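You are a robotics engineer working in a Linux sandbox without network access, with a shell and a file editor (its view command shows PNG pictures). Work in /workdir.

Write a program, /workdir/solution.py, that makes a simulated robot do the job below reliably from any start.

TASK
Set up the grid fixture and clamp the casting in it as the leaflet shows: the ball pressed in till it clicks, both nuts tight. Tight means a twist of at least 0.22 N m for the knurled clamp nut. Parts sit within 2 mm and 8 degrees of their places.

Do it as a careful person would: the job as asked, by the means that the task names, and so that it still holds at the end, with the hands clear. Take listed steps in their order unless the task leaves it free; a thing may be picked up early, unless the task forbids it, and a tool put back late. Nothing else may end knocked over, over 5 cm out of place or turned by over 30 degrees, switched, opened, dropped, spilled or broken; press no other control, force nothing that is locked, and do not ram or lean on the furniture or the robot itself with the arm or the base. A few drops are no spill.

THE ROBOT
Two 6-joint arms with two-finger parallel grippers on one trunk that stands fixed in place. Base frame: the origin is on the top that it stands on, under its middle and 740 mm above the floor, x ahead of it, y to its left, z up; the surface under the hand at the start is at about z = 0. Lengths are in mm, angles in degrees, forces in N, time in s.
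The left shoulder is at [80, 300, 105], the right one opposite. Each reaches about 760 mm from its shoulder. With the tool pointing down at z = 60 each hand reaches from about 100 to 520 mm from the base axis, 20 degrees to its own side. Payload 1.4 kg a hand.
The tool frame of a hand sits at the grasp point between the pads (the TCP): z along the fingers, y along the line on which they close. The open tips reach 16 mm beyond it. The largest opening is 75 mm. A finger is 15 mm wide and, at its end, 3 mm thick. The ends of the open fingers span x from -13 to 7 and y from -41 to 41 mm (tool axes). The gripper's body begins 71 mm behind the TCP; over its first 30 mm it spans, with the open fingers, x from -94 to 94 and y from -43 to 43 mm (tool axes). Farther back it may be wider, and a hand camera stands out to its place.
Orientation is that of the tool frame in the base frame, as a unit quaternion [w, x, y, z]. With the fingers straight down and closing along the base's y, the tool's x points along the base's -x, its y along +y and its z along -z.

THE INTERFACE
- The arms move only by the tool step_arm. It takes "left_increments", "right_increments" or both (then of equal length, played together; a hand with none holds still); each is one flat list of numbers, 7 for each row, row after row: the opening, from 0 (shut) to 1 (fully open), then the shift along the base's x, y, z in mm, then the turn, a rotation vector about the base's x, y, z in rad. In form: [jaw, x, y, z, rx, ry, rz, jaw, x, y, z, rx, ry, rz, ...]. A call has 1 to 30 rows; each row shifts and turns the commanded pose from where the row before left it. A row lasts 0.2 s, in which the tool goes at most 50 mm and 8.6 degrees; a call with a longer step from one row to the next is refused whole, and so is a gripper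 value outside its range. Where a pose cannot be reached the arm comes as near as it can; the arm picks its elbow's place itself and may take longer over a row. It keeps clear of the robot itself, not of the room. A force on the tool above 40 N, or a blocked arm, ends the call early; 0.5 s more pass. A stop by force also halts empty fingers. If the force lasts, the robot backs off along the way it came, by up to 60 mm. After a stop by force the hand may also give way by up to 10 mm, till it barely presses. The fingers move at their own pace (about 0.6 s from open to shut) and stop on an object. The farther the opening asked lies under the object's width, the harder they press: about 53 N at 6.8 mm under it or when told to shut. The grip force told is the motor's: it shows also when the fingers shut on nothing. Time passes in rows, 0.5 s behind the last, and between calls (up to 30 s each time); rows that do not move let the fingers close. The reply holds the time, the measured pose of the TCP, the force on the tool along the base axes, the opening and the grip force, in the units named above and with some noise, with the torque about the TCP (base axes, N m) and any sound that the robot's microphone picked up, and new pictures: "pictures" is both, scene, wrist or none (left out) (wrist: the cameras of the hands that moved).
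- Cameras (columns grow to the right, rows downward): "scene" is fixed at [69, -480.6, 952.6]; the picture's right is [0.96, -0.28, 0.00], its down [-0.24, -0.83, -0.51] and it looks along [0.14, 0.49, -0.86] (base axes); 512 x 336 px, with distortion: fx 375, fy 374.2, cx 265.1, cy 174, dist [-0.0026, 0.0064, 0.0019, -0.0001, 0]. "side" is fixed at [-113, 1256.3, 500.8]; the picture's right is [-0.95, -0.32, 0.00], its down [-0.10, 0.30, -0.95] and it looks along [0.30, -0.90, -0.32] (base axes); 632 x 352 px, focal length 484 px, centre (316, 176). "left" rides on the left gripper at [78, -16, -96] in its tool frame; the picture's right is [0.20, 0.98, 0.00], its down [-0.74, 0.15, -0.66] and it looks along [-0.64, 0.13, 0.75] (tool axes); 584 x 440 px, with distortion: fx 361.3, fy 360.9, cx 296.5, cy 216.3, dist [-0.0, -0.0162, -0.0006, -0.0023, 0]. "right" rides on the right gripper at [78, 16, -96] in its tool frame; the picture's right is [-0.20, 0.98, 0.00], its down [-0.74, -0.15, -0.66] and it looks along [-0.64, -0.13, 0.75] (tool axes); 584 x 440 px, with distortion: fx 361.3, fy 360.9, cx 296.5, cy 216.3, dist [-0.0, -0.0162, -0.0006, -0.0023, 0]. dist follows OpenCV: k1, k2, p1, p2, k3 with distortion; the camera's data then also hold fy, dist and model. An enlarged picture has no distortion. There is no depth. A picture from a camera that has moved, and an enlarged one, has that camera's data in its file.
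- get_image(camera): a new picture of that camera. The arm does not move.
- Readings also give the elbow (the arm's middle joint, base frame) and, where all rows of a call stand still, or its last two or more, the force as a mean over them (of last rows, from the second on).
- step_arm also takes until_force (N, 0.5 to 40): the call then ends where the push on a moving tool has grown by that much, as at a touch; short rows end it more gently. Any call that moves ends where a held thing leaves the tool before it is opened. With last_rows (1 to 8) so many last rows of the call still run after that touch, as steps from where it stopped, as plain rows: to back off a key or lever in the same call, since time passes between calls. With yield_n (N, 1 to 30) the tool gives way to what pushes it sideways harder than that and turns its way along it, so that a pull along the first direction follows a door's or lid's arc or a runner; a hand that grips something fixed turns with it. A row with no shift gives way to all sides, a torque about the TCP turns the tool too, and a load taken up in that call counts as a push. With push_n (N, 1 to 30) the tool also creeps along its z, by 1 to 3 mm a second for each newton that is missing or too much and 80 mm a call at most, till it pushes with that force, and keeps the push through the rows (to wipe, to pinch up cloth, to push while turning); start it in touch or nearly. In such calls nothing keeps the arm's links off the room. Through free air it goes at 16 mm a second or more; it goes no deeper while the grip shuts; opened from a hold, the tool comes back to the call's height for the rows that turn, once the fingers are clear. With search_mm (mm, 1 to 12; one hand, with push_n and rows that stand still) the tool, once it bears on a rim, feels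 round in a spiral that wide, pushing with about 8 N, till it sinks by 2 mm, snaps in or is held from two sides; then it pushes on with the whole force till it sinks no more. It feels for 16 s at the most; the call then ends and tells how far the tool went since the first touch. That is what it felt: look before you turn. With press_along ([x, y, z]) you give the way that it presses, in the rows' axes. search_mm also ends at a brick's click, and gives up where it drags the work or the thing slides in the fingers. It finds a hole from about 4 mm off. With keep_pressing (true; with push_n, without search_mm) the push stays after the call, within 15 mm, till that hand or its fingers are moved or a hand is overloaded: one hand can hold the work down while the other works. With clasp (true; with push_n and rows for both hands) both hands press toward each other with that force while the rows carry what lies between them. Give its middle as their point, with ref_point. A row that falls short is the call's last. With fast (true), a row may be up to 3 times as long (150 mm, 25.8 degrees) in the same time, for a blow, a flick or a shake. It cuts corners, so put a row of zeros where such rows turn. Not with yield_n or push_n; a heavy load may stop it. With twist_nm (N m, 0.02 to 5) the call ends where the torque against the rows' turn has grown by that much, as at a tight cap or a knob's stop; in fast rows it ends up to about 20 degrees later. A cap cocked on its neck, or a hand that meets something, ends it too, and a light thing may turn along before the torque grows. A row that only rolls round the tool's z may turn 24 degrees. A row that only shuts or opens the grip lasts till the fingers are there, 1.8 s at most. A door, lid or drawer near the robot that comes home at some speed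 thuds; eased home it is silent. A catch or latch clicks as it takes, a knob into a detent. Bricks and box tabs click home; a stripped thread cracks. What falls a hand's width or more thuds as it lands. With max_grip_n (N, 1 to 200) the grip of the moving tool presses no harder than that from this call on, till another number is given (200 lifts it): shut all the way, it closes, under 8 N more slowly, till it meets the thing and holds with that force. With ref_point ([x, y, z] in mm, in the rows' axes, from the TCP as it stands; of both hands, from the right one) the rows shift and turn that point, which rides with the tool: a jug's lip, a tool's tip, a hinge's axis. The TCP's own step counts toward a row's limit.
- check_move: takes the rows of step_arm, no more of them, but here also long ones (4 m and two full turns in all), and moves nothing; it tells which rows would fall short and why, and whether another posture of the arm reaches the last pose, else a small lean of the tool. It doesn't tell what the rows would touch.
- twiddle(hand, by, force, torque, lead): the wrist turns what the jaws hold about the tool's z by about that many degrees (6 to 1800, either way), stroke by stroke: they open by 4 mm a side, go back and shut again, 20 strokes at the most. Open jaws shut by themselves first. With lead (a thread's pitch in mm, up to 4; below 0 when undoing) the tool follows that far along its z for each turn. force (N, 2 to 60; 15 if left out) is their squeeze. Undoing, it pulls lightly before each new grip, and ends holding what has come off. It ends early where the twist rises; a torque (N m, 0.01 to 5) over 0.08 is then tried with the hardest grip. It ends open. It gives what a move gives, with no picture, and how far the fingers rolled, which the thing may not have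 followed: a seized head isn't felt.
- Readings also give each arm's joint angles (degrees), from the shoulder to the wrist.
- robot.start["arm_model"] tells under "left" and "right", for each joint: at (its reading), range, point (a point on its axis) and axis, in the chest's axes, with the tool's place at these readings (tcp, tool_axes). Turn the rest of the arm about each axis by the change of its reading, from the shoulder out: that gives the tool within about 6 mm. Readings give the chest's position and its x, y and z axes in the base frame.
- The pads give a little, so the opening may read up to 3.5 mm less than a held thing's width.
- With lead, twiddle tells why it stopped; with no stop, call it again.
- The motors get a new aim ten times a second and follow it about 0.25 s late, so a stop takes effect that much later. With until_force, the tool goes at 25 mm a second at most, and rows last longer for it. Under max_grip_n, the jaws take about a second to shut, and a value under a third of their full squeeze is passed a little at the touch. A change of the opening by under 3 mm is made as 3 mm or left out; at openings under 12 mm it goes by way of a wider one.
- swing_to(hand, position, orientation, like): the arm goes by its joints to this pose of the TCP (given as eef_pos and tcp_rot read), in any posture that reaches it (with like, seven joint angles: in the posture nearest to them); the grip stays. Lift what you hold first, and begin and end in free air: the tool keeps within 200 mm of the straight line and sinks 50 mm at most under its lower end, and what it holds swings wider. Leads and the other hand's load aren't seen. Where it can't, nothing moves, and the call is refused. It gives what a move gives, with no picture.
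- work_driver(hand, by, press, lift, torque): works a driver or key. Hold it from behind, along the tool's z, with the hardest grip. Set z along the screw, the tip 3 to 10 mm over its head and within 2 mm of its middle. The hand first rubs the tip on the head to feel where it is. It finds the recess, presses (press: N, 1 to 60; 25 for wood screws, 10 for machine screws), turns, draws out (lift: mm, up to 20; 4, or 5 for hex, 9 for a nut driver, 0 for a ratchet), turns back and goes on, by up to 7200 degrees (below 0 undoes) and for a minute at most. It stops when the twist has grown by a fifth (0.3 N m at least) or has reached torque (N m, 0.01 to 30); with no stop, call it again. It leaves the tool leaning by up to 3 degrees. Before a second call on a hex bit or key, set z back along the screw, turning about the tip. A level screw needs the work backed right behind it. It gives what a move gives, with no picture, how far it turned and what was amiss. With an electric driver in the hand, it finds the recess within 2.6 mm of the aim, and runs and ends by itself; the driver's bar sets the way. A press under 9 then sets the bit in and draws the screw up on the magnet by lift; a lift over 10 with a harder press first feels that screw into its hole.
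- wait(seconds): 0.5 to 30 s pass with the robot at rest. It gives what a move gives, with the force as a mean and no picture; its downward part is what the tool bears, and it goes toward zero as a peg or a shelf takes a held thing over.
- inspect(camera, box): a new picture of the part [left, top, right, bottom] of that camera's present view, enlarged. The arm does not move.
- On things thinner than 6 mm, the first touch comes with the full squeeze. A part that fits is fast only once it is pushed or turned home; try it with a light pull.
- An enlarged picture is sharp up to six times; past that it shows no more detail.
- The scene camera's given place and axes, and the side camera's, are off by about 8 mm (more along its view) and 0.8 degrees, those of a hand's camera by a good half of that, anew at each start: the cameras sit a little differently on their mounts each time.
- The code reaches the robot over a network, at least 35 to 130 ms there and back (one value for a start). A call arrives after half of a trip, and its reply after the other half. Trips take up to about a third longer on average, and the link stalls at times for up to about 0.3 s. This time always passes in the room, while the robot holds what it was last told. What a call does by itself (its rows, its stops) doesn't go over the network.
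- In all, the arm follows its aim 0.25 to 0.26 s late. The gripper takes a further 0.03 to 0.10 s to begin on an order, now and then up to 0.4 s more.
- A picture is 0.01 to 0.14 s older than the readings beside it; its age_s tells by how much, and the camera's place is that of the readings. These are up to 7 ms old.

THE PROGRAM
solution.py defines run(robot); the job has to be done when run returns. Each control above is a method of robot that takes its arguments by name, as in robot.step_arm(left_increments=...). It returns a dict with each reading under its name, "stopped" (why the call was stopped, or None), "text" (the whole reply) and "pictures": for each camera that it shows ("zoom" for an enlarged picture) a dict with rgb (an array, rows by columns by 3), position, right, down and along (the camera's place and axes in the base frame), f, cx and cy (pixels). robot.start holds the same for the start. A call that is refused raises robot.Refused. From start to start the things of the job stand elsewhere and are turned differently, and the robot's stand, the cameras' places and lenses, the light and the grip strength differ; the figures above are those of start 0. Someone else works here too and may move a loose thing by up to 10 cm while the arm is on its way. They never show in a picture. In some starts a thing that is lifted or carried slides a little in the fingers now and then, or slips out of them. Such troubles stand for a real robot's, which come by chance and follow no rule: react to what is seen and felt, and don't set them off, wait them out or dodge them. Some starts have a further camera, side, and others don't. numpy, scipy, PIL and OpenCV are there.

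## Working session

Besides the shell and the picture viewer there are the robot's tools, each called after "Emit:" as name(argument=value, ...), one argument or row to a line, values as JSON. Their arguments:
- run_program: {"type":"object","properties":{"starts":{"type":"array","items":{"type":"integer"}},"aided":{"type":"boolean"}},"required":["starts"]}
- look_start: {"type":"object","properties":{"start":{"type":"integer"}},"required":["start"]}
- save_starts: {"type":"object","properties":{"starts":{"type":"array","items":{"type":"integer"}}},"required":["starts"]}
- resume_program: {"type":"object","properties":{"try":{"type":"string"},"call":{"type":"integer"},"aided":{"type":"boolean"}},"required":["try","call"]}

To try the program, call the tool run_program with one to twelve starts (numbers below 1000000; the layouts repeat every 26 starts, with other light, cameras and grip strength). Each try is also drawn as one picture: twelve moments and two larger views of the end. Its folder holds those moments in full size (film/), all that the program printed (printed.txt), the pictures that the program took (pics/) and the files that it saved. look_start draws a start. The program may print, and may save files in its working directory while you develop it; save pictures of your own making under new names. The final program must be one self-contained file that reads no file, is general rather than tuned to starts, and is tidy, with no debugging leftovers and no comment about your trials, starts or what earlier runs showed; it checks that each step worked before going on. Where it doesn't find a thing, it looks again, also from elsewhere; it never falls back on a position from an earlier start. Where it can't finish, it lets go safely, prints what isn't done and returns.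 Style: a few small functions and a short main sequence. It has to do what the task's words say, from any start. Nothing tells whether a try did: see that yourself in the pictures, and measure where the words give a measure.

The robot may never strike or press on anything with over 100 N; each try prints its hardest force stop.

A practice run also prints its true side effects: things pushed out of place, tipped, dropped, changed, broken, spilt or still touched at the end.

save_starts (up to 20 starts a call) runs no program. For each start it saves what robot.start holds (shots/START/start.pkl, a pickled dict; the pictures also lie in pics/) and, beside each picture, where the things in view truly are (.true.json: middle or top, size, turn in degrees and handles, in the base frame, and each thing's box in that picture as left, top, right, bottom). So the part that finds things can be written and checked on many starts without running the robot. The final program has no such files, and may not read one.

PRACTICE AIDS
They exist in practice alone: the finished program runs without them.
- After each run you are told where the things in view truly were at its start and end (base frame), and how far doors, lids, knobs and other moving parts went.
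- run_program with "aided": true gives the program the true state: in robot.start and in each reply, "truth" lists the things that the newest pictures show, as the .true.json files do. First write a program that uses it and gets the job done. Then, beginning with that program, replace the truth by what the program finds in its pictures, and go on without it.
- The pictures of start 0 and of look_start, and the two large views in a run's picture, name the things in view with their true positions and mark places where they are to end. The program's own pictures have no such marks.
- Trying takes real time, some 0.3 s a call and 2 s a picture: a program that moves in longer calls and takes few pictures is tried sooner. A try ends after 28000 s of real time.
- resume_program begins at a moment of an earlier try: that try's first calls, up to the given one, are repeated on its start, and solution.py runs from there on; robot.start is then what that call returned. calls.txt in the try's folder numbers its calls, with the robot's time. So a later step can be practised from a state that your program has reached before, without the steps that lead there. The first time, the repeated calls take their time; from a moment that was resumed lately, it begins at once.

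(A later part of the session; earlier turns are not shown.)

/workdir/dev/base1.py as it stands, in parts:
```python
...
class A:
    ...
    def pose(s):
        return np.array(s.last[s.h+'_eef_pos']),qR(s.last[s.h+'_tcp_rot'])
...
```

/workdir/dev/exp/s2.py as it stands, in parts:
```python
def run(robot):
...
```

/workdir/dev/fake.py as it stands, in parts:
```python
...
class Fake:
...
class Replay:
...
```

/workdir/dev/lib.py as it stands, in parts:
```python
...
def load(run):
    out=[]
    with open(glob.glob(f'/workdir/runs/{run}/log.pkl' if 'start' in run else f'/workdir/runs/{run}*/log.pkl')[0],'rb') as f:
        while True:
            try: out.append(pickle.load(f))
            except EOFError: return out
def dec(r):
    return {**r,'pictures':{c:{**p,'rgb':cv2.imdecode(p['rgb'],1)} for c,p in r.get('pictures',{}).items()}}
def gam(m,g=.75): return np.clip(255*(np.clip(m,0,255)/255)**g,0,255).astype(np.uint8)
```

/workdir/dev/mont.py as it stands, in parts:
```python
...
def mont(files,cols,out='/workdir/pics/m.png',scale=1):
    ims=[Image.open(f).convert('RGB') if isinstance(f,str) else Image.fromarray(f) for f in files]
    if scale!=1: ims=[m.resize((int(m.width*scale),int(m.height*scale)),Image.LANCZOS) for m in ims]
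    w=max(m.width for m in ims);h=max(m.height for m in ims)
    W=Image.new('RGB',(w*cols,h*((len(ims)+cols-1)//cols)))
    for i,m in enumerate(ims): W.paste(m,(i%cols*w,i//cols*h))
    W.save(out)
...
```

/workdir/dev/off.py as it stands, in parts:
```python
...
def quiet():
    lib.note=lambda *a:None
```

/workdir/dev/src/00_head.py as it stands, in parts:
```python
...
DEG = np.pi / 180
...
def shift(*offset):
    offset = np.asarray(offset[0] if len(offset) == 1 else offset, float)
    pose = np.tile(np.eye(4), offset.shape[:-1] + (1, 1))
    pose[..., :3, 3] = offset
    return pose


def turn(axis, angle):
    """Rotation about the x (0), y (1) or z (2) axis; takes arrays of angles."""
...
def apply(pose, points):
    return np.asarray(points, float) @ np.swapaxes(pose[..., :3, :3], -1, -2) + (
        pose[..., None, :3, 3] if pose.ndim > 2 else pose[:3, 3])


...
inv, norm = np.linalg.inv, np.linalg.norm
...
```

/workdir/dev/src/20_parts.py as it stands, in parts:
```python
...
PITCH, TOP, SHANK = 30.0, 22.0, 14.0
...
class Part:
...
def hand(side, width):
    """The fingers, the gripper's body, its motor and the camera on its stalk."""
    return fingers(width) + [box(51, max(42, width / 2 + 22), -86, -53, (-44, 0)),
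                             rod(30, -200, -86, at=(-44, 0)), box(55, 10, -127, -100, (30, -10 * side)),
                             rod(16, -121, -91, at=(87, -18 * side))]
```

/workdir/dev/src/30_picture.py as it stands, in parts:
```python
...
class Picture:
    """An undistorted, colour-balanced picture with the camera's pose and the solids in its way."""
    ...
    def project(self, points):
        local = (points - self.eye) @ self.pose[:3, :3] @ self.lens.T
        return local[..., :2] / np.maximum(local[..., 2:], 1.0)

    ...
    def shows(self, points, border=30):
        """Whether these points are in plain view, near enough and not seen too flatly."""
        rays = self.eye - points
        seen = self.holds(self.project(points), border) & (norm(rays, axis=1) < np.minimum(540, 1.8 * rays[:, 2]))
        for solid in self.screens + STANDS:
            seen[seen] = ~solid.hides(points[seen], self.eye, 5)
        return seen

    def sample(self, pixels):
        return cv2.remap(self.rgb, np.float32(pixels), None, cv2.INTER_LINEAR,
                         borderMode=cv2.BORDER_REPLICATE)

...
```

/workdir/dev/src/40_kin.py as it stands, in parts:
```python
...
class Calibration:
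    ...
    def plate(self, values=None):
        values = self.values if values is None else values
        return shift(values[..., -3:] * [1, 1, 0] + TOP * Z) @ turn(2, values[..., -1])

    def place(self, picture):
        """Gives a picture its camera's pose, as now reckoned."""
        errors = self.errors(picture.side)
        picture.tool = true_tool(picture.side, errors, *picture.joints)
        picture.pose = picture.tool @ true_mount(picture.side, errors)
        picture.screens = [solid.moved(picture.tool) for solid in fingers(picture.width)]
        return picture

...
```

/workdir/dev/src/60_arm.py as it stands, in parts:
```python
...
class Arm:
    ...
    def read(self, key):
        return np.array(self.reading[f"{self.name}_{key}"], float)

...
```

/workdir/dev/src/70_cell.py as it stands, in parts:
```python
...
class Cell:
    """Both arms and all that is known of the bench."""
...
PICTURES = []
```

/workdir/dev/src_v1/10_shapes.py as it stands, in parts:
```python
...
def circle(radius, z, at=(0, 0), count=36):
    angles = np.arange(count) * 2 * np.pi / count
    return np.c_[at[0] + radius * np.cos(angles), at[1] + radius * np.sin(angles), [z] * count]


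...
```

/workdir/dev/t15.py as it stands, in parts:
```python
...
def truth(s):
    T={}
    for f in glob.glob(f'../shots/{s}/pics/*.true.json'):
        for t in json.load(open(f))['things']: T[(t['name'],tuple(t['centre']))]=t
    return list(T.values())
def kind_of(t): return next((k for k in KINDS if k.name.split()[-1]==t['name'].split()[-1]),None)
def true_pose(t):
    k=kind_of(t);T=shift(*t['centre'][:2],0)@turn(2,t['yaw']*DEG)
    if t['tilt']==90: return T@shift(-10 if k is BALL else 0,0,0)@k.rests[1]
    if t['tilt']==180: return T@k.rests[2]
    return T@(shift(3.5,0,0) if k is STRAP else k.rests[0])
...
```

```bash
cd /workdir/dev; for f in lib.py fake.py off.py rec.py build.py ideal.py t15.py t16.py exp/s2.py exp/pre.py exp/e3.py exp/e4.py exp/e5.py exp/e6.py; do echo "#### $f"; cat $f; done
```

```text
#### lib.py
import glob,os,pickle,sys
_d=os.path.dirname(os.path.abspath(__file__))
for _f in sorted(glob.glob(_d+'/src/*.py')):
    exec(compile(open(_f).read(),_f,'exec'))
from mont import mont
np.set_printoptions(precision=2,suppress=True,linewidth=170)
def draw(pic,shape,pose,im=None,s=1,col=(255,0,255)):
    if im is None: im=cv2.resize(np.clip(255*(pic.rgb/255)**.75,0,255).astype(np.uint8),None,fx=s,fy=s,interpolation=cv2.INTER_CUBIC)
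    b=inv(pose)
    P,_,_,pa=shape.edge_points(apply(b,pic.eye),[x.moved(b) for x in pic.screens],max(.5,4/s/pic.scale(pose[:3,3])))
    for u,p in zip((pic.project(apply(pose,P))+.5)*s-.5,pa):
        if np.abs(u).max()<5000: cv2.circle(im,(int(round(u[0])),int(round(u[1]))),1 if s>1 else 0,(0,255,255) if p=='steel' else col,-1)
    return im
def crop(im,u,r):
    return cv2.getRectSubPix(im,(2*r,2*r),(float(round(u[0]))+.5,float(round(u[1]))+.5))
def note(*a): print(*a)
def tw(a,b): return difference(a,b)*[1,1,1,1/DEG,1/DEG,1/DEG]
def load(run):
    out=[]
    with open(glob.glob(f'/workdir/runs/{run}/log.pkl' if 'start' in run else f'/workdir/runs/{run}*/log.pkl')[0],'rb') as f:
        while True:
            try: out.append(pickle.load(f))
            except EOFError: return out
def dec(r):
    return {**r,'pictures':{c:{**p,'rgb':cv2.imdecode(p['rgb'],1)} for c,p in r.get('pictures',{}).items()}}
def gam(m,g=.75): return np.clip(255*(np.clip(m,0,255)/255)**g,0,255).astype(np.uint8)
#### fake.py
from lib import *
class Fake:
    class Refused(Exception): pass
    def __init__(s,n): s.start=pickle.load(open(f'../shots/{n}/start.pkl','rb'))
class End(BaseException): pass
class Replay:
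    class Refused(Exception): pass
    def __init__(s,run,upto=10**9):
        s.L=load(run);s.start=dec(s.L[0][2]);s.n=0;s.upto=upto
    def __getattr__(s,name):
        def f(**k):
            s.n+=1
            if s.n>=len(s.L) or s.n>s.upto: raise End
            n,kk,r=s.L[s.n]
            if n!=name: print('MISMATCH',s.n,n,name);raise End
            if 'refused' in r: raise s.Refused(r['refused'])
            return dec(r)
        return f
def frame(tb,name):
    while tb:
        if tb.tb_frame.f_code.co_name==name: return tb.tb_frame.f_locals
        tb=tb.tb_next
#### off.py
from fake import *
import time,lib
def qpose(L,h):
    T=shift(L[h+'_eef_pos']);w,x,y,z=L[h+'_tcp_rot'];T[:3,:3]=Rotation.from_quat([x,y,z,w]).as_matrix();return T
def mkpic(L,cal,name=None):
    h=L['h'];side=1 if h=='left' else -1
    q=joints_for(side,qpose(L,h));C=shift(L['cmd'][0]);C[:3,:3]=L['cmd'][1]
    lead=np.clip((joints_for(side,C)-q)/(.3*DEG),-1,1)
    p=Picture(list(L['pictures'].values())[0],[.97,1,1.11] if side>0 else [1.02,1,1.05])
    p.joints=(q,lead);p.side=side;p.width=L[h+'_grip_width']
    return cal.place(p)
def quiet():
    lib.note=lambda *a:None
#### rec.py

# ---- development recorder
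import pickle as _pk, time as _tm, traceback as _tb
np.set_printoptions(precision=2,suppress=True,linewidth=200)
RESUME=None
def _dec(r): return {**r,'pictures':{c:{**p,'rgb':cv2.imdecode(p['rgb'],1)} for c,p in r.get('pictures',{}).items()}}
class Rec:
    def __init__(s,robot):
        s._r=robot;s.old=[]
        if RESUME:
            f=open(RESUME[0],'rb');s.old=[_pk.load(f) for _ in range(RESUME[1]+1)];robot.start=_dec(s.old[0][2])
        s.Refused=robot.Refused;s.start=robot.start;s.f=open('log.pkl','wb');s.n=0;s.txt=open('notes.txt','w');s.put('start',{},robot.start)
    def put(s,name,k,r):
        r=dict(r);r['pictures']={c:{**p,'rgb':cv2.imencode('.png',p['rgb'],[cv2.IMWRITE_PNG_COMPRESSION,1])[1]} for c,p in (r.get('pictures') or {}).items()}
        _pk.dump((name,k,r),s.f);s.f.flush();s.last=r
    def __getattr__(s,name):
        def f(**k):
            s.n+=1
            try:
                if s.n<len(s.old):
                    assert s.old[s.n][0]==name,(s.n,name,s.old[s.n][0])
                    if 'refused' in s.old[s.n][2]: raise s.Refused(s.old[s.n][2]['refused'])
                    r=_dec(s.old[s.n][2])
                else: r=getattr(s._r,name)(**k)
            except s.Refused as e:
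                s.put(name,k,{'refused':str(e)});note('REFUSED',name,e);raise
            s.put(name,k,r)
            x=[l for l in r['text'].split('\n') if not l.startswith(('left_','right_','time','chest','left joints','right joints'))]
            if name not in('inspect','get_image') and (x or r.get('stopped')): note('  >',name,r.get('stopped'),x)
            return r
        return f
REC=None
def note(*a):
    if REC is None: print(*a);return
    print(f"[{REC.n} {REC.last.get('time_s',0):.0f}]",*a,file=REC.txt,flush=True)
def tw(a,b): return difference(a,b)*[1,1,1,1/DEG,1/DEG,1/DEG]
_run=run
def run(robot):
    global REC
    REC=Rec(robot);t=_tm.time();c=_tm.process_time()
    try: _run(REC)
    except Exception: note(_tb.format_exc());print(_tb.format_exc()[-600:])
    print('calls',REC.n,'real',round(_tm.time()-t),'cpu',round(_tm.process_time()-c))
#### build.py
import sys,glob,re,os
d=os.path.dirname(os.path.abspath(__file__))
s=''.join(open(f).read() for f in sorted(glob.glob(d+'/src/*.py')))
if sys.argv[1:]==['final']:
    s=re.sub(r'(?m)^ *note\(.*\n','',s).rstrip()+'\n'
else:
    for f in sys.argv[1:]:
        if ':' not in f: s+='\n'+open(f).read()
    s+=open(d+'/rec.py').read()
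    for f in sys.argv[1:]:
        if ':' in f: s=s.replace('RESUME=None',f"RESUME=('/workdir/runs/{f.split(':')[0]}/log.pkl',{f.split(':')[1]})")
compile(s,'s','exec');open(d+'/../solution.py','w').write(s)
#### ideal.py
"""A kinematics-only robot for checking plans offline."""
from t15 import *
import lib
def plate_of(s):
    b=[t for t in truth(s) if 'block' in t['name']][0]
    if s==5: return shift(350,-35,22)@turn(2,-90*DEG)
    return shift(*b['centre'][:2],22)@turn(2,b['yaw']*DEG)@shift(295,20,0)
class Ideal:
    class Refused(Exception): pass
    def __init__(s,n):
        s.start=Fake(n).start;s.r=dict(s.start);s.C={h:qpose(s.r,h) for h in('left','right')};s.t=0
    def step_arm(s,pictures=None,**k):
        for h in s.C:
            for row in np.reshape(k.get(h+'_increments',[]),(-1,7)):
                assert norm(row[1:4])<=50 and norm(row[4:])<=8.6*DEG,row
                s.C[h]=nudged(s.C[h],row[1:]);s.t+=.2;s.r[h+'_grip_width']=75*row[0]
            s.r[h+'_eef_pos']=s.C[h][:3,3];s.r[h+'_tcp_rot']=np.roll(Rotation.from_matrix(s.C[h][:3,:3]).as_quat(),1)
        s.t+=.6
        return {**s.r,'stopped':None,'text':''}
    def get_image(s,camera): return {**s.r,'stopped':None,'text':''}
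if __name__=='__main__':
    exec(open('exp/s2.py').read(),lib.__dict__);quiet()
    for n in map(int,sys.argv[1:]):
        P=plate_of(n)
        lib.spot_plate=lambda p:P if p.shows(apply(P,[[0,0,0.],[60,0,0],[-60,0,0]])).sum()>=2 else None
        lib.fit_pose=lambda *a:Fit(P,1,100,np.diag([1e2]*3+[1e6]*3))
        r=Ideal(n);PICTURES.clear();t=time.time();cell=lib.run(r)
        pts=np.array([t['centre'] for t in truth(n) if kind_of(t)],float)
        print(n,len(PICTURES),round(r.t),round(time.time()-t),[len(v) for v in cell.calibration.views.values()],np.sum([p.shows(pts,20) for p in PICTURES],0),flush=True)
#### t15.py
from off import *
import json
def truth(s):
    T={}
    for f in glob.glob(f'../shots/{s}/pics/*.true.json'):
        for t in json.load(open(f))['things']: T[(t['name'],tuple(t['centre']))]=t
    return list(T.values())
def kind_of(t): return next((k for k in KINDS if k.name.split()[-1]==t['name'].split()[-1]),None)
def true_pose(t):
    k=kind_of(t);T=shift(*t['centre'][:2],0)@turn(2,t['yaw']*DEG)
    if t['tilt']==90: return T@shift(-10 if k is BALL else 0,0,0)@k.rests[1]
    if t['tilt']==180: return T@k.rests[2]
    return T@(shift(3.5,0,0) if k is STRAP else k.rests[0])
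def mkcell(s,off=(0,0)):
    cell=Cell(Fake(s));T=truth(s)
    b=[t for t in T if 'block' in t['name']][0];lf=[t for t in T if 'leaf' in t['name']]
    yaw=-45 if b['yaw']==-45 else -90
    P=shift(*b['centre'][:2],0)@turn(2,yaw*DEG)@shift(270+off[0],20+off[1],0)
    cell.calibration.values[-3:]=*P[:2,3],yaw*DEG
    cell.furniture=[x.moved(cell.plate) for x in PLATE.solids]+[BLOCK.moved(shift(*b['centre'][:2],0)@turn(2,b['yaw']*DEG))]
    if lf: cell.furniture.append(LEAFLET.moved(shift(*lf[0]['centre'][:2],0)@turn(2,(lf[0]['yaw']+90)*DEG)@shift(-100,0,0)))
    cell.parts=[Part(kind_of(t),true_pose(t)) for t in T if kind_of(t)]
    return cell
if __name__=='__main__':
  quiet()
  for s in map(int,sys.argv[1:]):
    cell=mkcell(s);out=[];t=time.time()
    for k in KINDS:
        for place in k.places:
            free=[p for p in cell.parts if p.kind is k and not p.seated]
            legs=[(plan_leg(cell,p,place),p) for p in free];leg,p=min(legs,key=lambda x:x[0].cost);txt=''
            for n in range(4):
                if leg.cost>60: leg=plan_leg(cell,p,place,2)
                txt+=f"{leg.arm.name[0]}{leg.cost:.0f}"+('' if leg.final else '>'+'TP'[int(leg.target[2,3]>25)]+'lu'[int(leg.target[2,2]>.5)])
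                if leg.final or leg.cost==np.inf: break
                p.pose=leg.target;leg=plan_leg(cell,p,place)
            out.append(k.name.split()[-1][:3]+':'+txt);p.pose=cell.plate@place;p.seated=True
    print(s,round(time.time()-t),' '.join(out),flush=True)
#### t16.py
from off import *
L=load(sys.argv[1])
for i in range(int(sys.argv[2]),int(sys.argv[3])):
    n,k,r=L[i]
    if 'refused' in r: print(i,n,r);continue
    h='left' if 'left_increments' in k else 'right' if 'right_increments' in k else None
    if h: 
        a=np.array(k[h+'_increments']).reshape(-1,7)
        print(i,h,len(a),a[:,1:4].sum(0),'pos',r[h+'_eef_pos'],'q',r[h+'_joint angles'],r['time_s'],r['stopped'])
    else: print(i,n,k)
#### exp/s2.py
def run(robot):
    cell=Cell(robot)
    for arm in cell.arms:
        arm.play(arm.rows([np.r_[arm.aim[0],arm.rest[1:]],arm.rest]))
    cell.find_plate()
    pics=[p for arm in cell.arms[::-1] for p in cell.calibrate(arm)]
    cell.calibration.pin_plate()
    pics+=cell.sweep([cell.calibration.place(p) for p in pics])
    note(cell.calibration.values[-3:],len(pics))
    return cell
#### exp/pre.py
TRUTH={}
def pre(robot):
    cell=Cell(robot)
    for arm in cell.arms:
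        arm.play(arm.rows([np.r_[arm.aim[0],arm.rest[1:]],arm.rest]))
    cell.find_plate()
    cell.furniture[1]=LEAFLET.moved(shift(662,151,0)@turn(2,1*DEG)@shift(-105,0,0))
    for arm in cell.arms: cell.calibrate(arm)
    cell.calibration.pin_plate()
    G=shift(12,-.5,0)@turn(2,.017)
    cell.furniture=[s.moved(cell.plate) for s in PLATE.solids]+[cell.furniture[1].moved(G),BLOCK.moved(G@shift(330,360,0)@turn(2,np.pi/2))]
    for k,x,y,a in [(PAD,415,449,0),(PAD,190,254,0),(PAD,154,162,0),(PIN,473,181,0),(PIN,255,358,0),(POST,428,298,0),(POST,166,434,0),(BALL,514,18,165),(CASTING,490,-173,104),(STRAP,194,-298,-164),(STRAP,189,-10,139),(NUT,359,-123,0),(NUT,482,-339,0)]:
        cell.parts.append(Part(k,G@shift(x,y,0)@turn(2,a*DEG)@(shift(-10,0,0)@k.rests[1] if k is BALL else shift(3.5,0,0) if k is STRAP else k.rests[0])))
    return cell
def grip_pose(kind,tilt,spin,zg=11): return shift(kind.grip)@turn(2,spin)@turn(1,tilt)@DOWN@shift(0,0,-zg)
def best_spin(cell,arm,part,pose,tilt,spins=None,hover=45,zg=11):
    spins=DEG*np.arange(0,360,10) if spins is None else np.array(spins)
    T=pose@grip_pose(part.kind,tilt*DEG,spins,zg)
    q=arm.joints_at(T);q2=arm.joints_at(shift(0,0,hover)@T)
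    room=np.minimum(joint_room(q),joint_room(q2))/DEG;ok=room>2
    gap=np.full(len(q),-99.);gap[ok]=arm.gaps(q[ok],cell.obstacles(part)[1:],part.kind.width+20,[])
    sc=np.minimum(room,15)+np.minimum(gap,8)*3-np.abs(np.nan_to_num(q[:,5]))
    i=sc.argmax();note('spin',spins[i]/DEG,'room',room[i],'gap',gap[i],'q',q[i]/DEG)
    return spins[i]
def F(arm): return (arm.read('wrist_force'),arm.read('grip_width'),arm.read('grip_force'))
def measure(arm,part,slack=(6,6,1.5,1e-3,1e-3,.1),span=None,reach=4):
    k=part.kind
    pic=arm.look(apply(part.pose,k.grip),span or 3.2*max(s.radius for s in k.hull)+15)
    f=max((fit_pose(pic,k.shape,shift(dx,dy,0)@part.pose,slack,reach) for dx in (-5,0,5) for dy in (-5,0,5)),key=lambda f:f.support)
    note('measure',k.name,round(f.support,2),f.count,tw(f.pose,part.pose));return f,pic
def glide(arm,tools,a=1.0,tail=8,**k):
    rows=arm.joints_at(np.array(tools));n=len(rows)
    amp=np.r_[[a]*n,np.linspace(a,.4,tail),0];amp*=(-1)**np.arange(len(amp))
    return arm.play(np.vstack([rows,[rows[-1]]*(tail+1)])+amp[:,None]*DITHER,**k)
def down(T,z0,z1,n): return [shift(0,0,z)@T for z in np.linspace(z0,z1,n+1)[1:]]
def jaw(arm,w,n=3,**k):
    arm.opening=w;arm.play(np.array([arm.aim]*n),**k)
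def pick(cell,arm,part,tilt,spins=None,zg=11,**k):
    kind=part.kind;spin=best_spin(cell,arm,part,part.pose,tilt,spins,zg=zg)
    G=grip_pose(kind,tilt*DEG,spin,zg);arm.opening=min(75,kind.width+24)
    cell.go(arm,arm.joints_at(shift(0,0,45)@part.pose@G));arm.settle(shift(0,0,45)@part.pose@G,9)
    f,_=measure(arm,part,(6,6,1,1e-3,1e-3,1e-3 if kind.round and part.pose[2,2]>.5 else .1));part.pose=f.pose;T=part.pose@G
    glide(arm,down(T,45,0,10),1.2,12);note('at grip',tw(arm.tool,T),F(arm))
    jaw(arm,0,5,**k);note('shut',tw(arm.tool,T),F(arm))
    held=inv(arm.tool)@part.pose
    arm.play(arm.joints_at(np.array(down(T,0,45,4))));note('lifted',tw(arm.tool,T),F(arm))
    cell.parts.remove(part);arm.load=[s.moved(held) for s in kind.hull]
    return inhand(arm,kind,held),spin
def inhand(arm,kind,held):
    pic=arm.look(apply(arm.tool@held,kind.grip),2.6*max(s.radius for s in kind.hull)+25)
    f=fit_pose(pic,kind.shape,pic.tool@held,[2,1,2,1*DEG,4*DEG,1*DEG],3,pic.tool)
    h=inv(pic.tool)@f.pose;note('in hand',round(f.support,2),f.count,tw(h,held),'origin',h[:3,3]);PICS.append((pic,kind.shape,f.pose))
    return h
PICS=[]
def local_plate(cell,arm,held=None,kind=None):
    pic=arm.look()
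    if kind: pic.screens+=[s.moved(pic.tool@held) for s in kind.hull]
    pic.screens+=[s.moved(p.pose) for p in cell.parts if p.seated for s in p.kind.hull]
    f=fit_pose(pic,PLATE,cell.plate,[3]*3+[.5*DEG]*3,2.5);note('local plate',round(f.support,2),f.count,tw(f.pose,cell.plate));PICS.append((pic,PLATE,f.pose))
    return f.pose
def spun(P,tool_nominal,held):
    """tool pose that puts the held round part's axis on P's, with least change"""
    cur=tool_nominal@held;v=np.cross(cur[:3,2],P[:3,2]);c=motion(np.r_[0,0,0,v])@cur;c[:3,3]=P[:3,3]
    return c@inv(held)
#### exp/e3.py
def take(cell,leg,part,**k):
    arm,kind=leg.arm,part.kind;arm.opening=min(75,kind.width+20)
    cell.go(arm,arm.joints_at(shift(0,0,HOVER)@part.pose@leg.grip));arm.settle(shift(0,0,HOVER)@part.pose@leg.grip,9)
    f,_=measure(arm,part,(6,6,1,1e-3,1e-3,1e-3 if kind.round and part.pose[2,2]>.5 else .1));part.pose=f.pose;T=part.pose@leg.grip
    glide(arm,down(T,HOVER,0,8),1.1,8);note('at grip',tw(arm.tool,T),F(arm))
    jaw(arm,0,4,**k);note('shut',tw(arm.tool,T),F(arm))
    held=inv(arm.tool)@part.pose
    arm.play(arm.joints_at(np.array(down(T,0,HOVER,4))));note('lifted',tw(arm.tool,T),F(arm))
    cell.parts.remove(part);arm.load=[s.moved(held) for s in kind.hull]
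    return held
def put(cell,leg,part,held,deep=-3):
    arm,kind=leg.arm,part.kind;P=leg.target;T=P@leg.release;e=kind.entry if leg.final else 0
    cell.go(arm,arm.joints_at(shift(0,0,e+25)@T));glide(arm,down(T,e+25,e+7,4),1.3,12);arm.aim=arm.joints
    for attempt in range(3):
        held=inhand(arm,kind,held);P=local_plate(cell,arm,held,kind)@inv(cell.plate)@leg.target
        T=spun(P,T,held) if kind.round and P[2,2]>.5 else P@inv(held)
        arm.settle(shift(0,0,e+4)@T,9);note('hover',tw(arm.tool,T),F(arm))
        n=20;ph=np.arange(n)*2.4;r=1.2*np.sqrt(np.clip(np.arange(n)-3,0,9)/9)
        glide(arm,[shift(a*np.cos(b),a*np.sin(b),z)@T for a,b,z in zip(r,ph,np.linspace(e+4,max(e-13,deep),n))],1.0,2);d=tw(arm.tool,T);note('  down',d,F(arm))
        if d[2]<e-3 or not leg.final or kind is NUT: break
        glide(arm,down(T,e-13,e+6,5),1.0,4);arm.aim=arm.joints
    if leg.final and kind is not NUT:
        glide(arm,down(T,max(e-13,deep),deep,8),.9,2);note('  home',tw(arm.tool,T),F(arm))
    part.pose=P
    return held,T
def release(cell,leg,part):
    arm,kind=leg.arm,part.kind
    jaw(arm,kind.width+12,3);note('open',F(arm));arm.load=[]
    arm.aim=arm.aim;T=arm.tool;glide(arm,down(T,0,HOVER,6),1.0,3)
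    cell.parts.append(part);part.seated=leg.final
    P=local_plate(cell,arm)@inv(cell.plate)@leg.target;part.pose=P
    f,pic=measure(arm,part,(1,1,5,.02,.02,.001 if kind.round else .03) if leg.final else (6,6,1,1e-3,1e-3,.1),reach=3);PICS.append((pic,kind.shape,f.pose))
    part.pose=f.pose
def choose(cell,k,place):
    leg,p=min([(plan_leg(cell,p,place),p) for p in cell.parts if p.kind is k and not p.seated],key=lambda x:x[0].cost)
    if leg.cost>60: leg=plan_leg(cell,p,place,2)
    return leg,p
def fit(cell,k,place):
    while True:
        leg,p=choose(cell,k,place);held=take(cell,leg,p);held,T=put(cell,leg,p,held,-3 if leg.final else -1)
        if k is NUT: return leg,p,held,T
        release(cell,leg,p)
        if leg.final: return leg,p,held,T
def run(robot):
    cell=pre(robot);L,R=cell.arms
    note('calibrated')
    for k in (PAD,PIN,POST,BALL):
        for place in k.places: leg,p,held,T=fit(cell,k,place)
    note('BALL IN')
#### exp/e4.py
_run3=run
def press(cell,leg,part):
    part.seated=False
    leg=plan_leg(cell,part,BALL.places[0]);arm=leg.arm
    arm.opening=40
    T=part.pose@leg.grip
    cell.go(arm,arm.joints_at(shift(0,0,HOVER)@T));arm.settle(shift(0,0,HOVER)@T,9)
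    f,_=measure(arm,part,(6,6,1,1e-3,1e-3,1e-3));part.pose=f.pose;T=part.pose@leg.grip
    glide(arm,down(T,HOVER,0,8),1.1,8);note('at grip',tw(arm.tool,T),F(arm))
    jaw(arm,0,4);note('shut',tw(arm.tool,T),F(arm))
    for n in (10,18,26,30):
        arm.play(np.array([arm.aim]*10),push_n=n,press_along=[0,0,-1]);note('press',n,tw(arm.tool,T),F(arm),arm.reading['text'])
        if 'click' in arm.reading['text']: break
    arm.aim=arm.joints
    arm.play(np.array([arm.aim]*3));note('after',tw(arm.tool,T),F(arm))
    cell.parts.remove(part);leg.target=cell.plate@BALL.places[0]
    release(cell,leg,part)
def run(robot):
    cell=pre(robot);L,R=cell.arms
    for k in (PAD,PIN,POST,BALL):
        for place in k.places: leg,p,held,T=fit(cell,k,place)
    note('BALL IN')
    press(cell,leg,p)
    for k in (CASTING,STRAP):
        for place in k.places: leg,p,held,T=fit(cell,k,place)
    note('STRAPS ON')
    for place in NUT.places:
        leg,p,held,T=fit(cell,NUT,place);arm=leg.arm
        for i in range(3):
            arm.call('twiddle',hand=arm.name,by=1800,force=15,torque=0.3,lead=1.25);arm.aim=arm.joints;note('twiddle',tw(arm.tool,T),F(arm),arm.reading['text'])
        arm.opening=50
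        release(cell,leg,p)
#### exp/e5.py
def best_arc(cell,P):
    best=None
    spins=DEG*np.arange(720,-1,-5)
    for arm in cell.arms:
        for tilt in DEG*np.arange(-25,26,5):
            q=arm.joints_at(P@grip_pose(NUT,np.full(len(spins),tilt),spins))
            ok=joint_room(q)>5*DEG
            ok[ok]=arm.gaps(q[ok],cell.obstacles()[:len(STANDS)+1+len(cell.furniture)][-2:],50,[])>20
            edges=np.flatnonzero(np.diff(np.r_[0,ok,0]))
            for a,b in edges.reshape(-1,2):
                sc=min(b-a,40)-abs(tilt)/DEG*.5
                if best is None or sc>best[0]:
                    cut=max(0,b-a-40)//2
                    best=(sc,arm,tilt,spins[a+cut:b-cut])
    note('arc',best[0],best[1].name,best[2]/DEG,best[3][[0,-1]]/DEG)
    return best[1:]
def TQ(arm): return arm.read('wrist_force'),arm.read('wrist_torque'),arm.read('grip_width'),(arm.aim-arm.joints)/DEG
def screw(cell,p):
    arm,tilt,spins=best_arc(cell,p.pose)
    G=grip_pose(NUT,np.full(len(spins),tilt),spins)
    arm.opening=52
    T=p.pose@G[0]
    cell.go(arm,arm.joints_at(shift(0,0,HOVER)@T));arm.settle(shift(0,0,HOVER)@T,9)
    P=local_plate(cell,arm)@inv(cell.plate)@(cell.plate@min(NUT.places,key=lambda x:norm((cell.plate@x-p.pose)[:3,3])))
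    p.pose=shift(0,0,6)@P
    f,_=measure(arm,p,(1,1,4,.02,.02,1e-3));p.pose=f.pose
    glide(arm,down(p.pose@G[0],HOVER,0,8),1.1,8)
    tight=0
    for i in range(16):
        note('at grip',tw(arm.tool,p.pose@G[0]),TQ(arm))
        jaw(arm,0,4)
        for part in (G[:20],G[20:]):
            st=glide(arm,[shift(0,0,-2)@p.pose@g for g in part],.6,1,twist_nm=0.3)
            note('  turned',st,tw(arm.tool,p.pose@part[-1]),TQ(arm),arm.reading['text'].split('chest axes')[-1][-100:] if st else '')
            if st: break
        if st:
            tight+=1
            arm.play(np.array([arm.aim]*3));note('  rest',TQ(arm))
        k=np.argmin([norm(difference(arm.tool,p.pose@g)[3:]) for g in G])
        jaw(arm,52,3)
        glide(arm,[p.pose@g for g in G[k::-1]],.7,6);arm.aim=arm.joints
        f,_=measure(arm,p,(1,1,4,.02,.02,1e-3),reach=2);p.pose=f.pose
        note('stroke',i,'of',k*5,'height',(inv(P)@p.pose)[:3,3])
        if tight>=3: break
    glide(arm,down(p.pose@G[0],0,HOVER,6),1.0,3)
def run(robot):
    cell=pre(robot);L,R=cell.arms
    for k in (PAD,PIN,POST,BALL):
        for place in k.places: leg,p,held,T=fit(cell,k,place)
    note('BALL IN')
    press(cell,leg,p)
    for k in (CASTING,STRAP):
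        for place in k.places: leg,p,held,T=fit(cell,k,place)
    note('STRAPS ON')
    for place in NUT.places:
        leg,p,held,T=fit(cell,NUT,place);arm=leg.arm
        release(cell,leg,p)
        screw(cell,p)
#### exp/e6.py
_glide=glide
class Cut(Exception): pass
def glide(arm,tools,*a,**k):
    if REC.n==386 and not CUT:
        CUT.append((arm,sys._getframe(1).f_locals));raise Cut
    return _glide(arm,tools,*a,**k)
import sys
CUT=[]
_run5=run
def run(robot):
    try: _run5(robot)
    except Cut: pass
    arm,v=CUT[0];p,G,cell=v['p'],v['G'],v['cell']
    def Gs(s): return grip_pose(NUT,0.,s*DEG)
    glide(arm,[shift(0,0,-2)@p.pose@Gs(s) for s in range(420,374,-5)],.6,1)
    jaw(arm,52,3)
    glide(arm,[p.pose@Gs(s) for s in range(380,481,5)],.7,6);arm.aim=arm.joints
    jaw(arm,0,4)
    for s in range(476,400,-4):
        arm.play(arm.joints_at(np.array([p.pose@Gs(s)]*3)))
        note(s,tw(arm.tool,p.pose@Gs(s)),TQ(arm))
        if norm(tw(arm.tool,p.pose@Gs(s))[:3])>7: break
    jaw(arm,52,3)
    glide(arm,[p.pose@Gs(s) for s in range(s,441,5)],.7,6);arm.aim=arm.joints
    note('UNDO')
    jaw(arm,0,4)
    for s in range(442,480,2):
        arm.play(arm.joints_at(np.array([p.pose@Gs(s)]*3)))
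        note(s,tw(arm.tool,p.pose@Gs(s)),TQ(arm))
        if norm(tw(arm.tool,p.pose@Gs(s))[:3])>7: break
    jaw(arm,52,3)
```

View /workdir/start0/pics/000_scene.png

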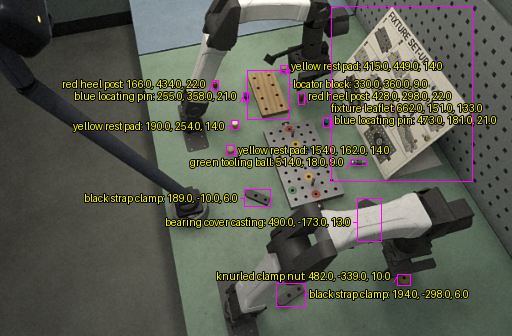

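```bash
cd /workdir/dev; cp -r src src_v2; ls ../runs | tail -12; cat > t22.py <<'E'
from off import *
import lib
exec(open('exp/s2.py').read(),lib.__dict__);quiet()
out={}
for n in map(int,sys.argv[1:]):
    lib.CHANCE=np.random.default_rng(0);PICTURES.clear();t=time.time()
    R=Replay(f'017_start{n}');cell=lib.run(R)
    datas=[dec(r)['pictures'][k['camera']] for nm,k,r in R.L if nm=='get_image']
    assert len(datas)==len(PICTURES)
    pickle.dump(dict(values=cell.calibration.values,gains={a.side:a.gains for a in cell.arms},pics=[(d,p.side,p.joints,p.width) for d,p in zip(datas,PICTURES)]),open(f'c17_{n}.pkl','wb'))
    print(n,len(PICTURES),round(time.time()-t),cell.calibration.values[-3:],[len(v) for v in cell.calibration.views.values()],flush=True)
E
(python3 t22.py 1 5 7 8 11 & python3 t22.py 12 13 14 16 17; wait); cat mont.py
```

```text
016_start7
016_start8
017_start1
017_start11
017_start12
017_start13
017_start14
017_start16
017_start17
017_start5
017_start7
017_start8
12 25 6 [ 353.73 -150.65   -1.61] [6, 6]
1 26 9 [343.6  -29.93  -1.55] [6, 6]
13 26 5 [355.76 160.29  -1.59] [6, 6]
14 23 4 [ 412.8  -121.72   -0.76] [6, 6]
16 22 4 [ 422.88 -115.49   -0.74] [6, 6]
5 29 12 [344.22 -40.4   -1.59] [6, 6]
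17 30 8 [ 340.37 -239.97   -1.57] [6, 6]
7 24 10 [352.92 -37.7   -1.58] [6, 6]
8 24 10 [ 417.27 -132.75   -0.79] [6, 6]
11 25 5 [345.48 -90.57  -1.58] [7, 7]
import sys
from PIL import Image
def mont(files,cols,out='/workdir/pics/m.png',scale=1):
    ims=[Image.open(f).convert('RGB') if isinstance(f,str) else Image.fromarray(f) for f in files]
    if scale!=1: ims=[m.resize((int(m.width*scale),int(m.height*scale)),Image.LANCZOS) for m in ims]
    w=max(m.width for m in ims);h=max(m.height for m in ims)
    W=Image.new('RGB',(w*cols,h*((len(ims)+cols-1)//cols)))
    for i,m in enumerate(ims): W.paste(m,(i%cols*w,i//cols*h))
    W.save(out)
if __name__=='__main__':
    mont(sys.argv[3:],int(sys.argv[1]),scale=float(sys.argv[2]))
```

```bash
cd /workdir/dev; cat > d17.py <<'E'
from t15 import *
import lib
S17=[1,5,7,8,11,12,13,14,16,17]
def get(n):
    D=pickle.load(open(f'c17_{n}.pkl','rb'));cell=Cell(Fake(n));cell.calibration.values=D['values'];cell.calibration.plate_known=True
    pics=[]
    for d,side,j,w in D['pics']:
        p=Picture(d,D['gains'][side]);p.side,p.joints,p.width=side,j,w;pics.append(cell.calibration.place(p))
    return cell,pics
def tplate(s):
    b=[t for t in truth(s) if 'block' in t['name']]
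    if s==5: return shift(350,-35,22)@turn(2,-90*DEG)
    b=b[0];return shift(*b['centre'][:2],22)@turn(2,b['yaw']*DEG)@shift(295,20,0)
def tparts(n,cell):
    G=cell.plate@inv(tplate(n))
    return [Part(kind_of(t),G@true_pose(t)) for t in truth(n) if kind_of(t)]
E
cat > t23.py <<'E'
from d17 import *
n=int(sys.argv[1]);cell,pics=get(n)
mont([gam(p.rgb) for p in pics],5,scale=.66)
for t in truth(n):
    if not kind_of(t): print(t)
E
python3 t23.py 1
```

```text
{'name': 'locator block', 'centre': [330.0, 260.0, 9.0], 'size': [190.0, 92.0, 18.0], 'yaw': -90.0, 'tilt': 0, 'foot_top_z': [0.0, 18.0], 'box': [38, -13, 457, 96]}
{'name': 'fixture leaflet', 'centre': [604.0, 80.0, 133.0], 'size': [420.0, 193.0, 265.0], 'yaw': -91.0, 'tilt': 0, 'foot_top_z': [0.0, 265.0], 'box': [-7, 188, 254, 446]}
```

View /workdir/pics/m.png

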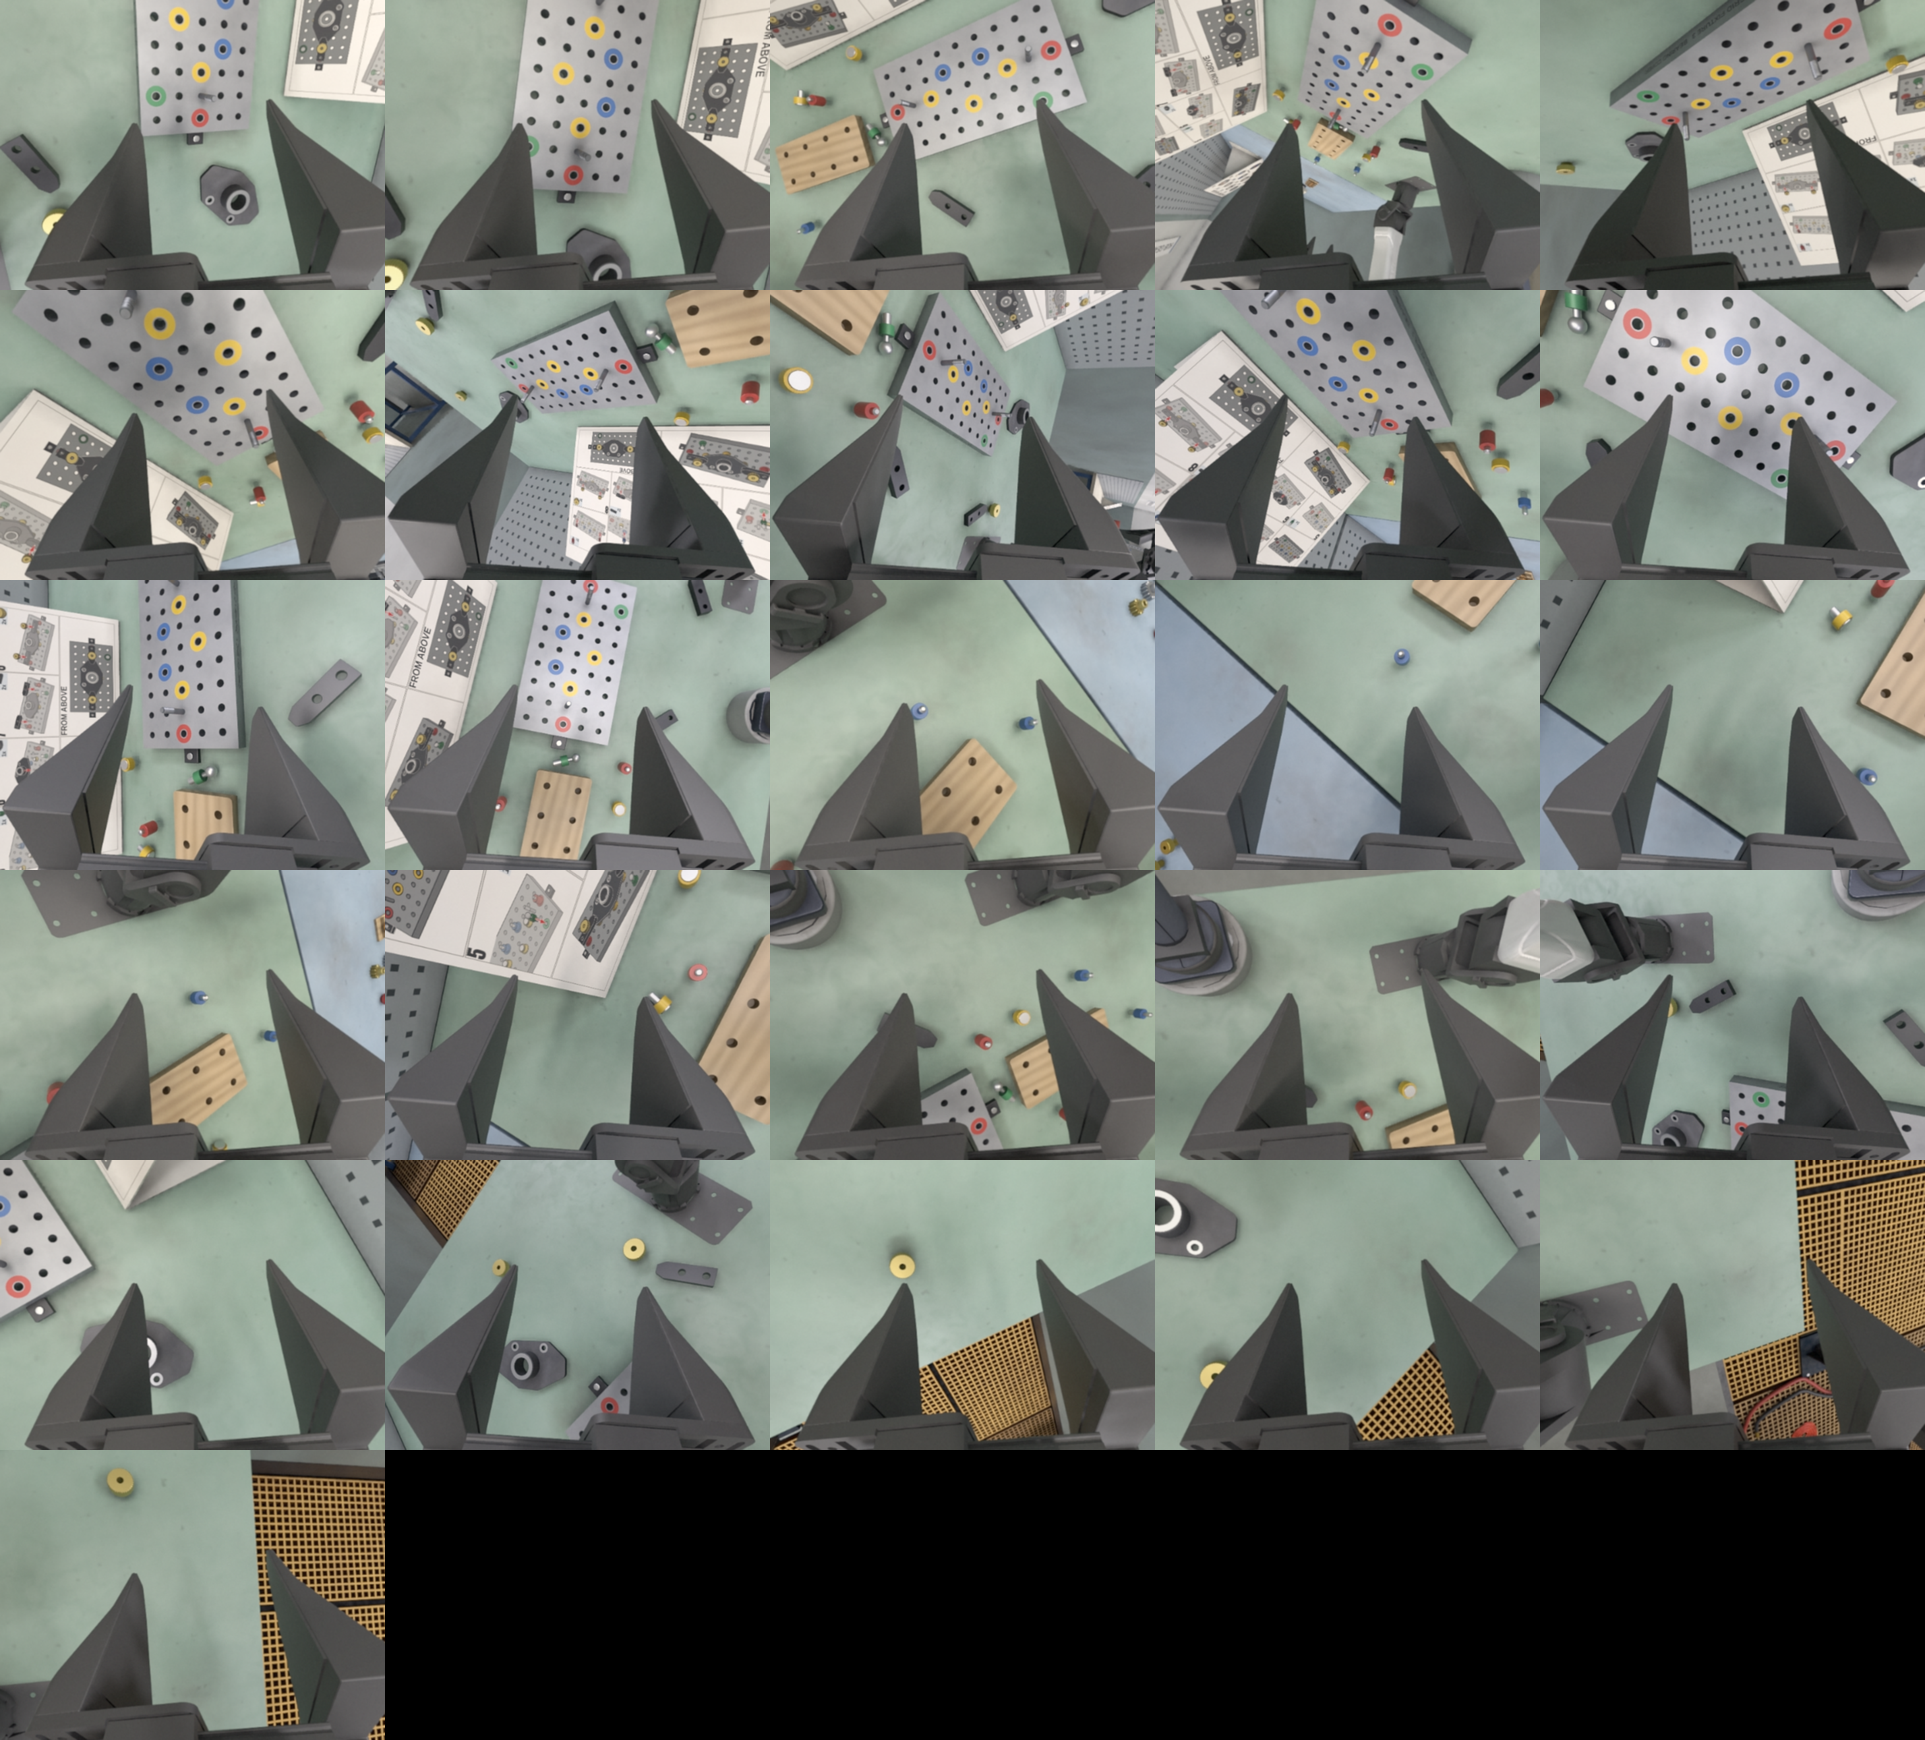

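```bash
cd /workdir/dev; cat > t24.py <<'E'
from d17 import *
import warnings;warnings.simplefilter('ignore')
def finger_mask(p):
    m=np.zeros(p.size[::-1],np.uint8)
    for s in hand(p.side,p.width)[:9]:
        pts=apply(p.tool,s.points)
        cv2.fillConvexPoly(m,cv2.convexHull(np.int32(np.clip(p.project(pts),-3000,3000))),1)
    return cv2.dilate(m,np.ones((13,13),np.uint8))
ims=[]
for n in S17:
    cell,pics=get(n)
    x,y=np.meshgrid(np.arange(-600,600,2.),np.arange(400,-380,-2.))
    P=apply(cell.plate,np.c_[x.ravel(),y.ravel(),0*x.ravel()-TOP])
    L=[]
    for p in pics:
        ok=p.shows(P,3).reshape(x.shape);c=p.sample(p.project(P).reshape(*x.shape,2));c[~ok]=np.nan;L.append(c)
    m=gam(np.nan_to_num(np.nanmedian(L,0)))
    for t in tparts(n,cell):
        u=apply(inv(cell.plate),t.pose[:3,3]);cv2.circle(m,(int((u[0]+600)/2),int((400-u[1])/2)),14,(255,0,255),1)
    cv2.putText(m,str(n),(5,20),0,.7,(255,255,0),2)
    ims.append(m)
mont(ims,3)
E
python3 t24.py
```

```text
(no output)
```

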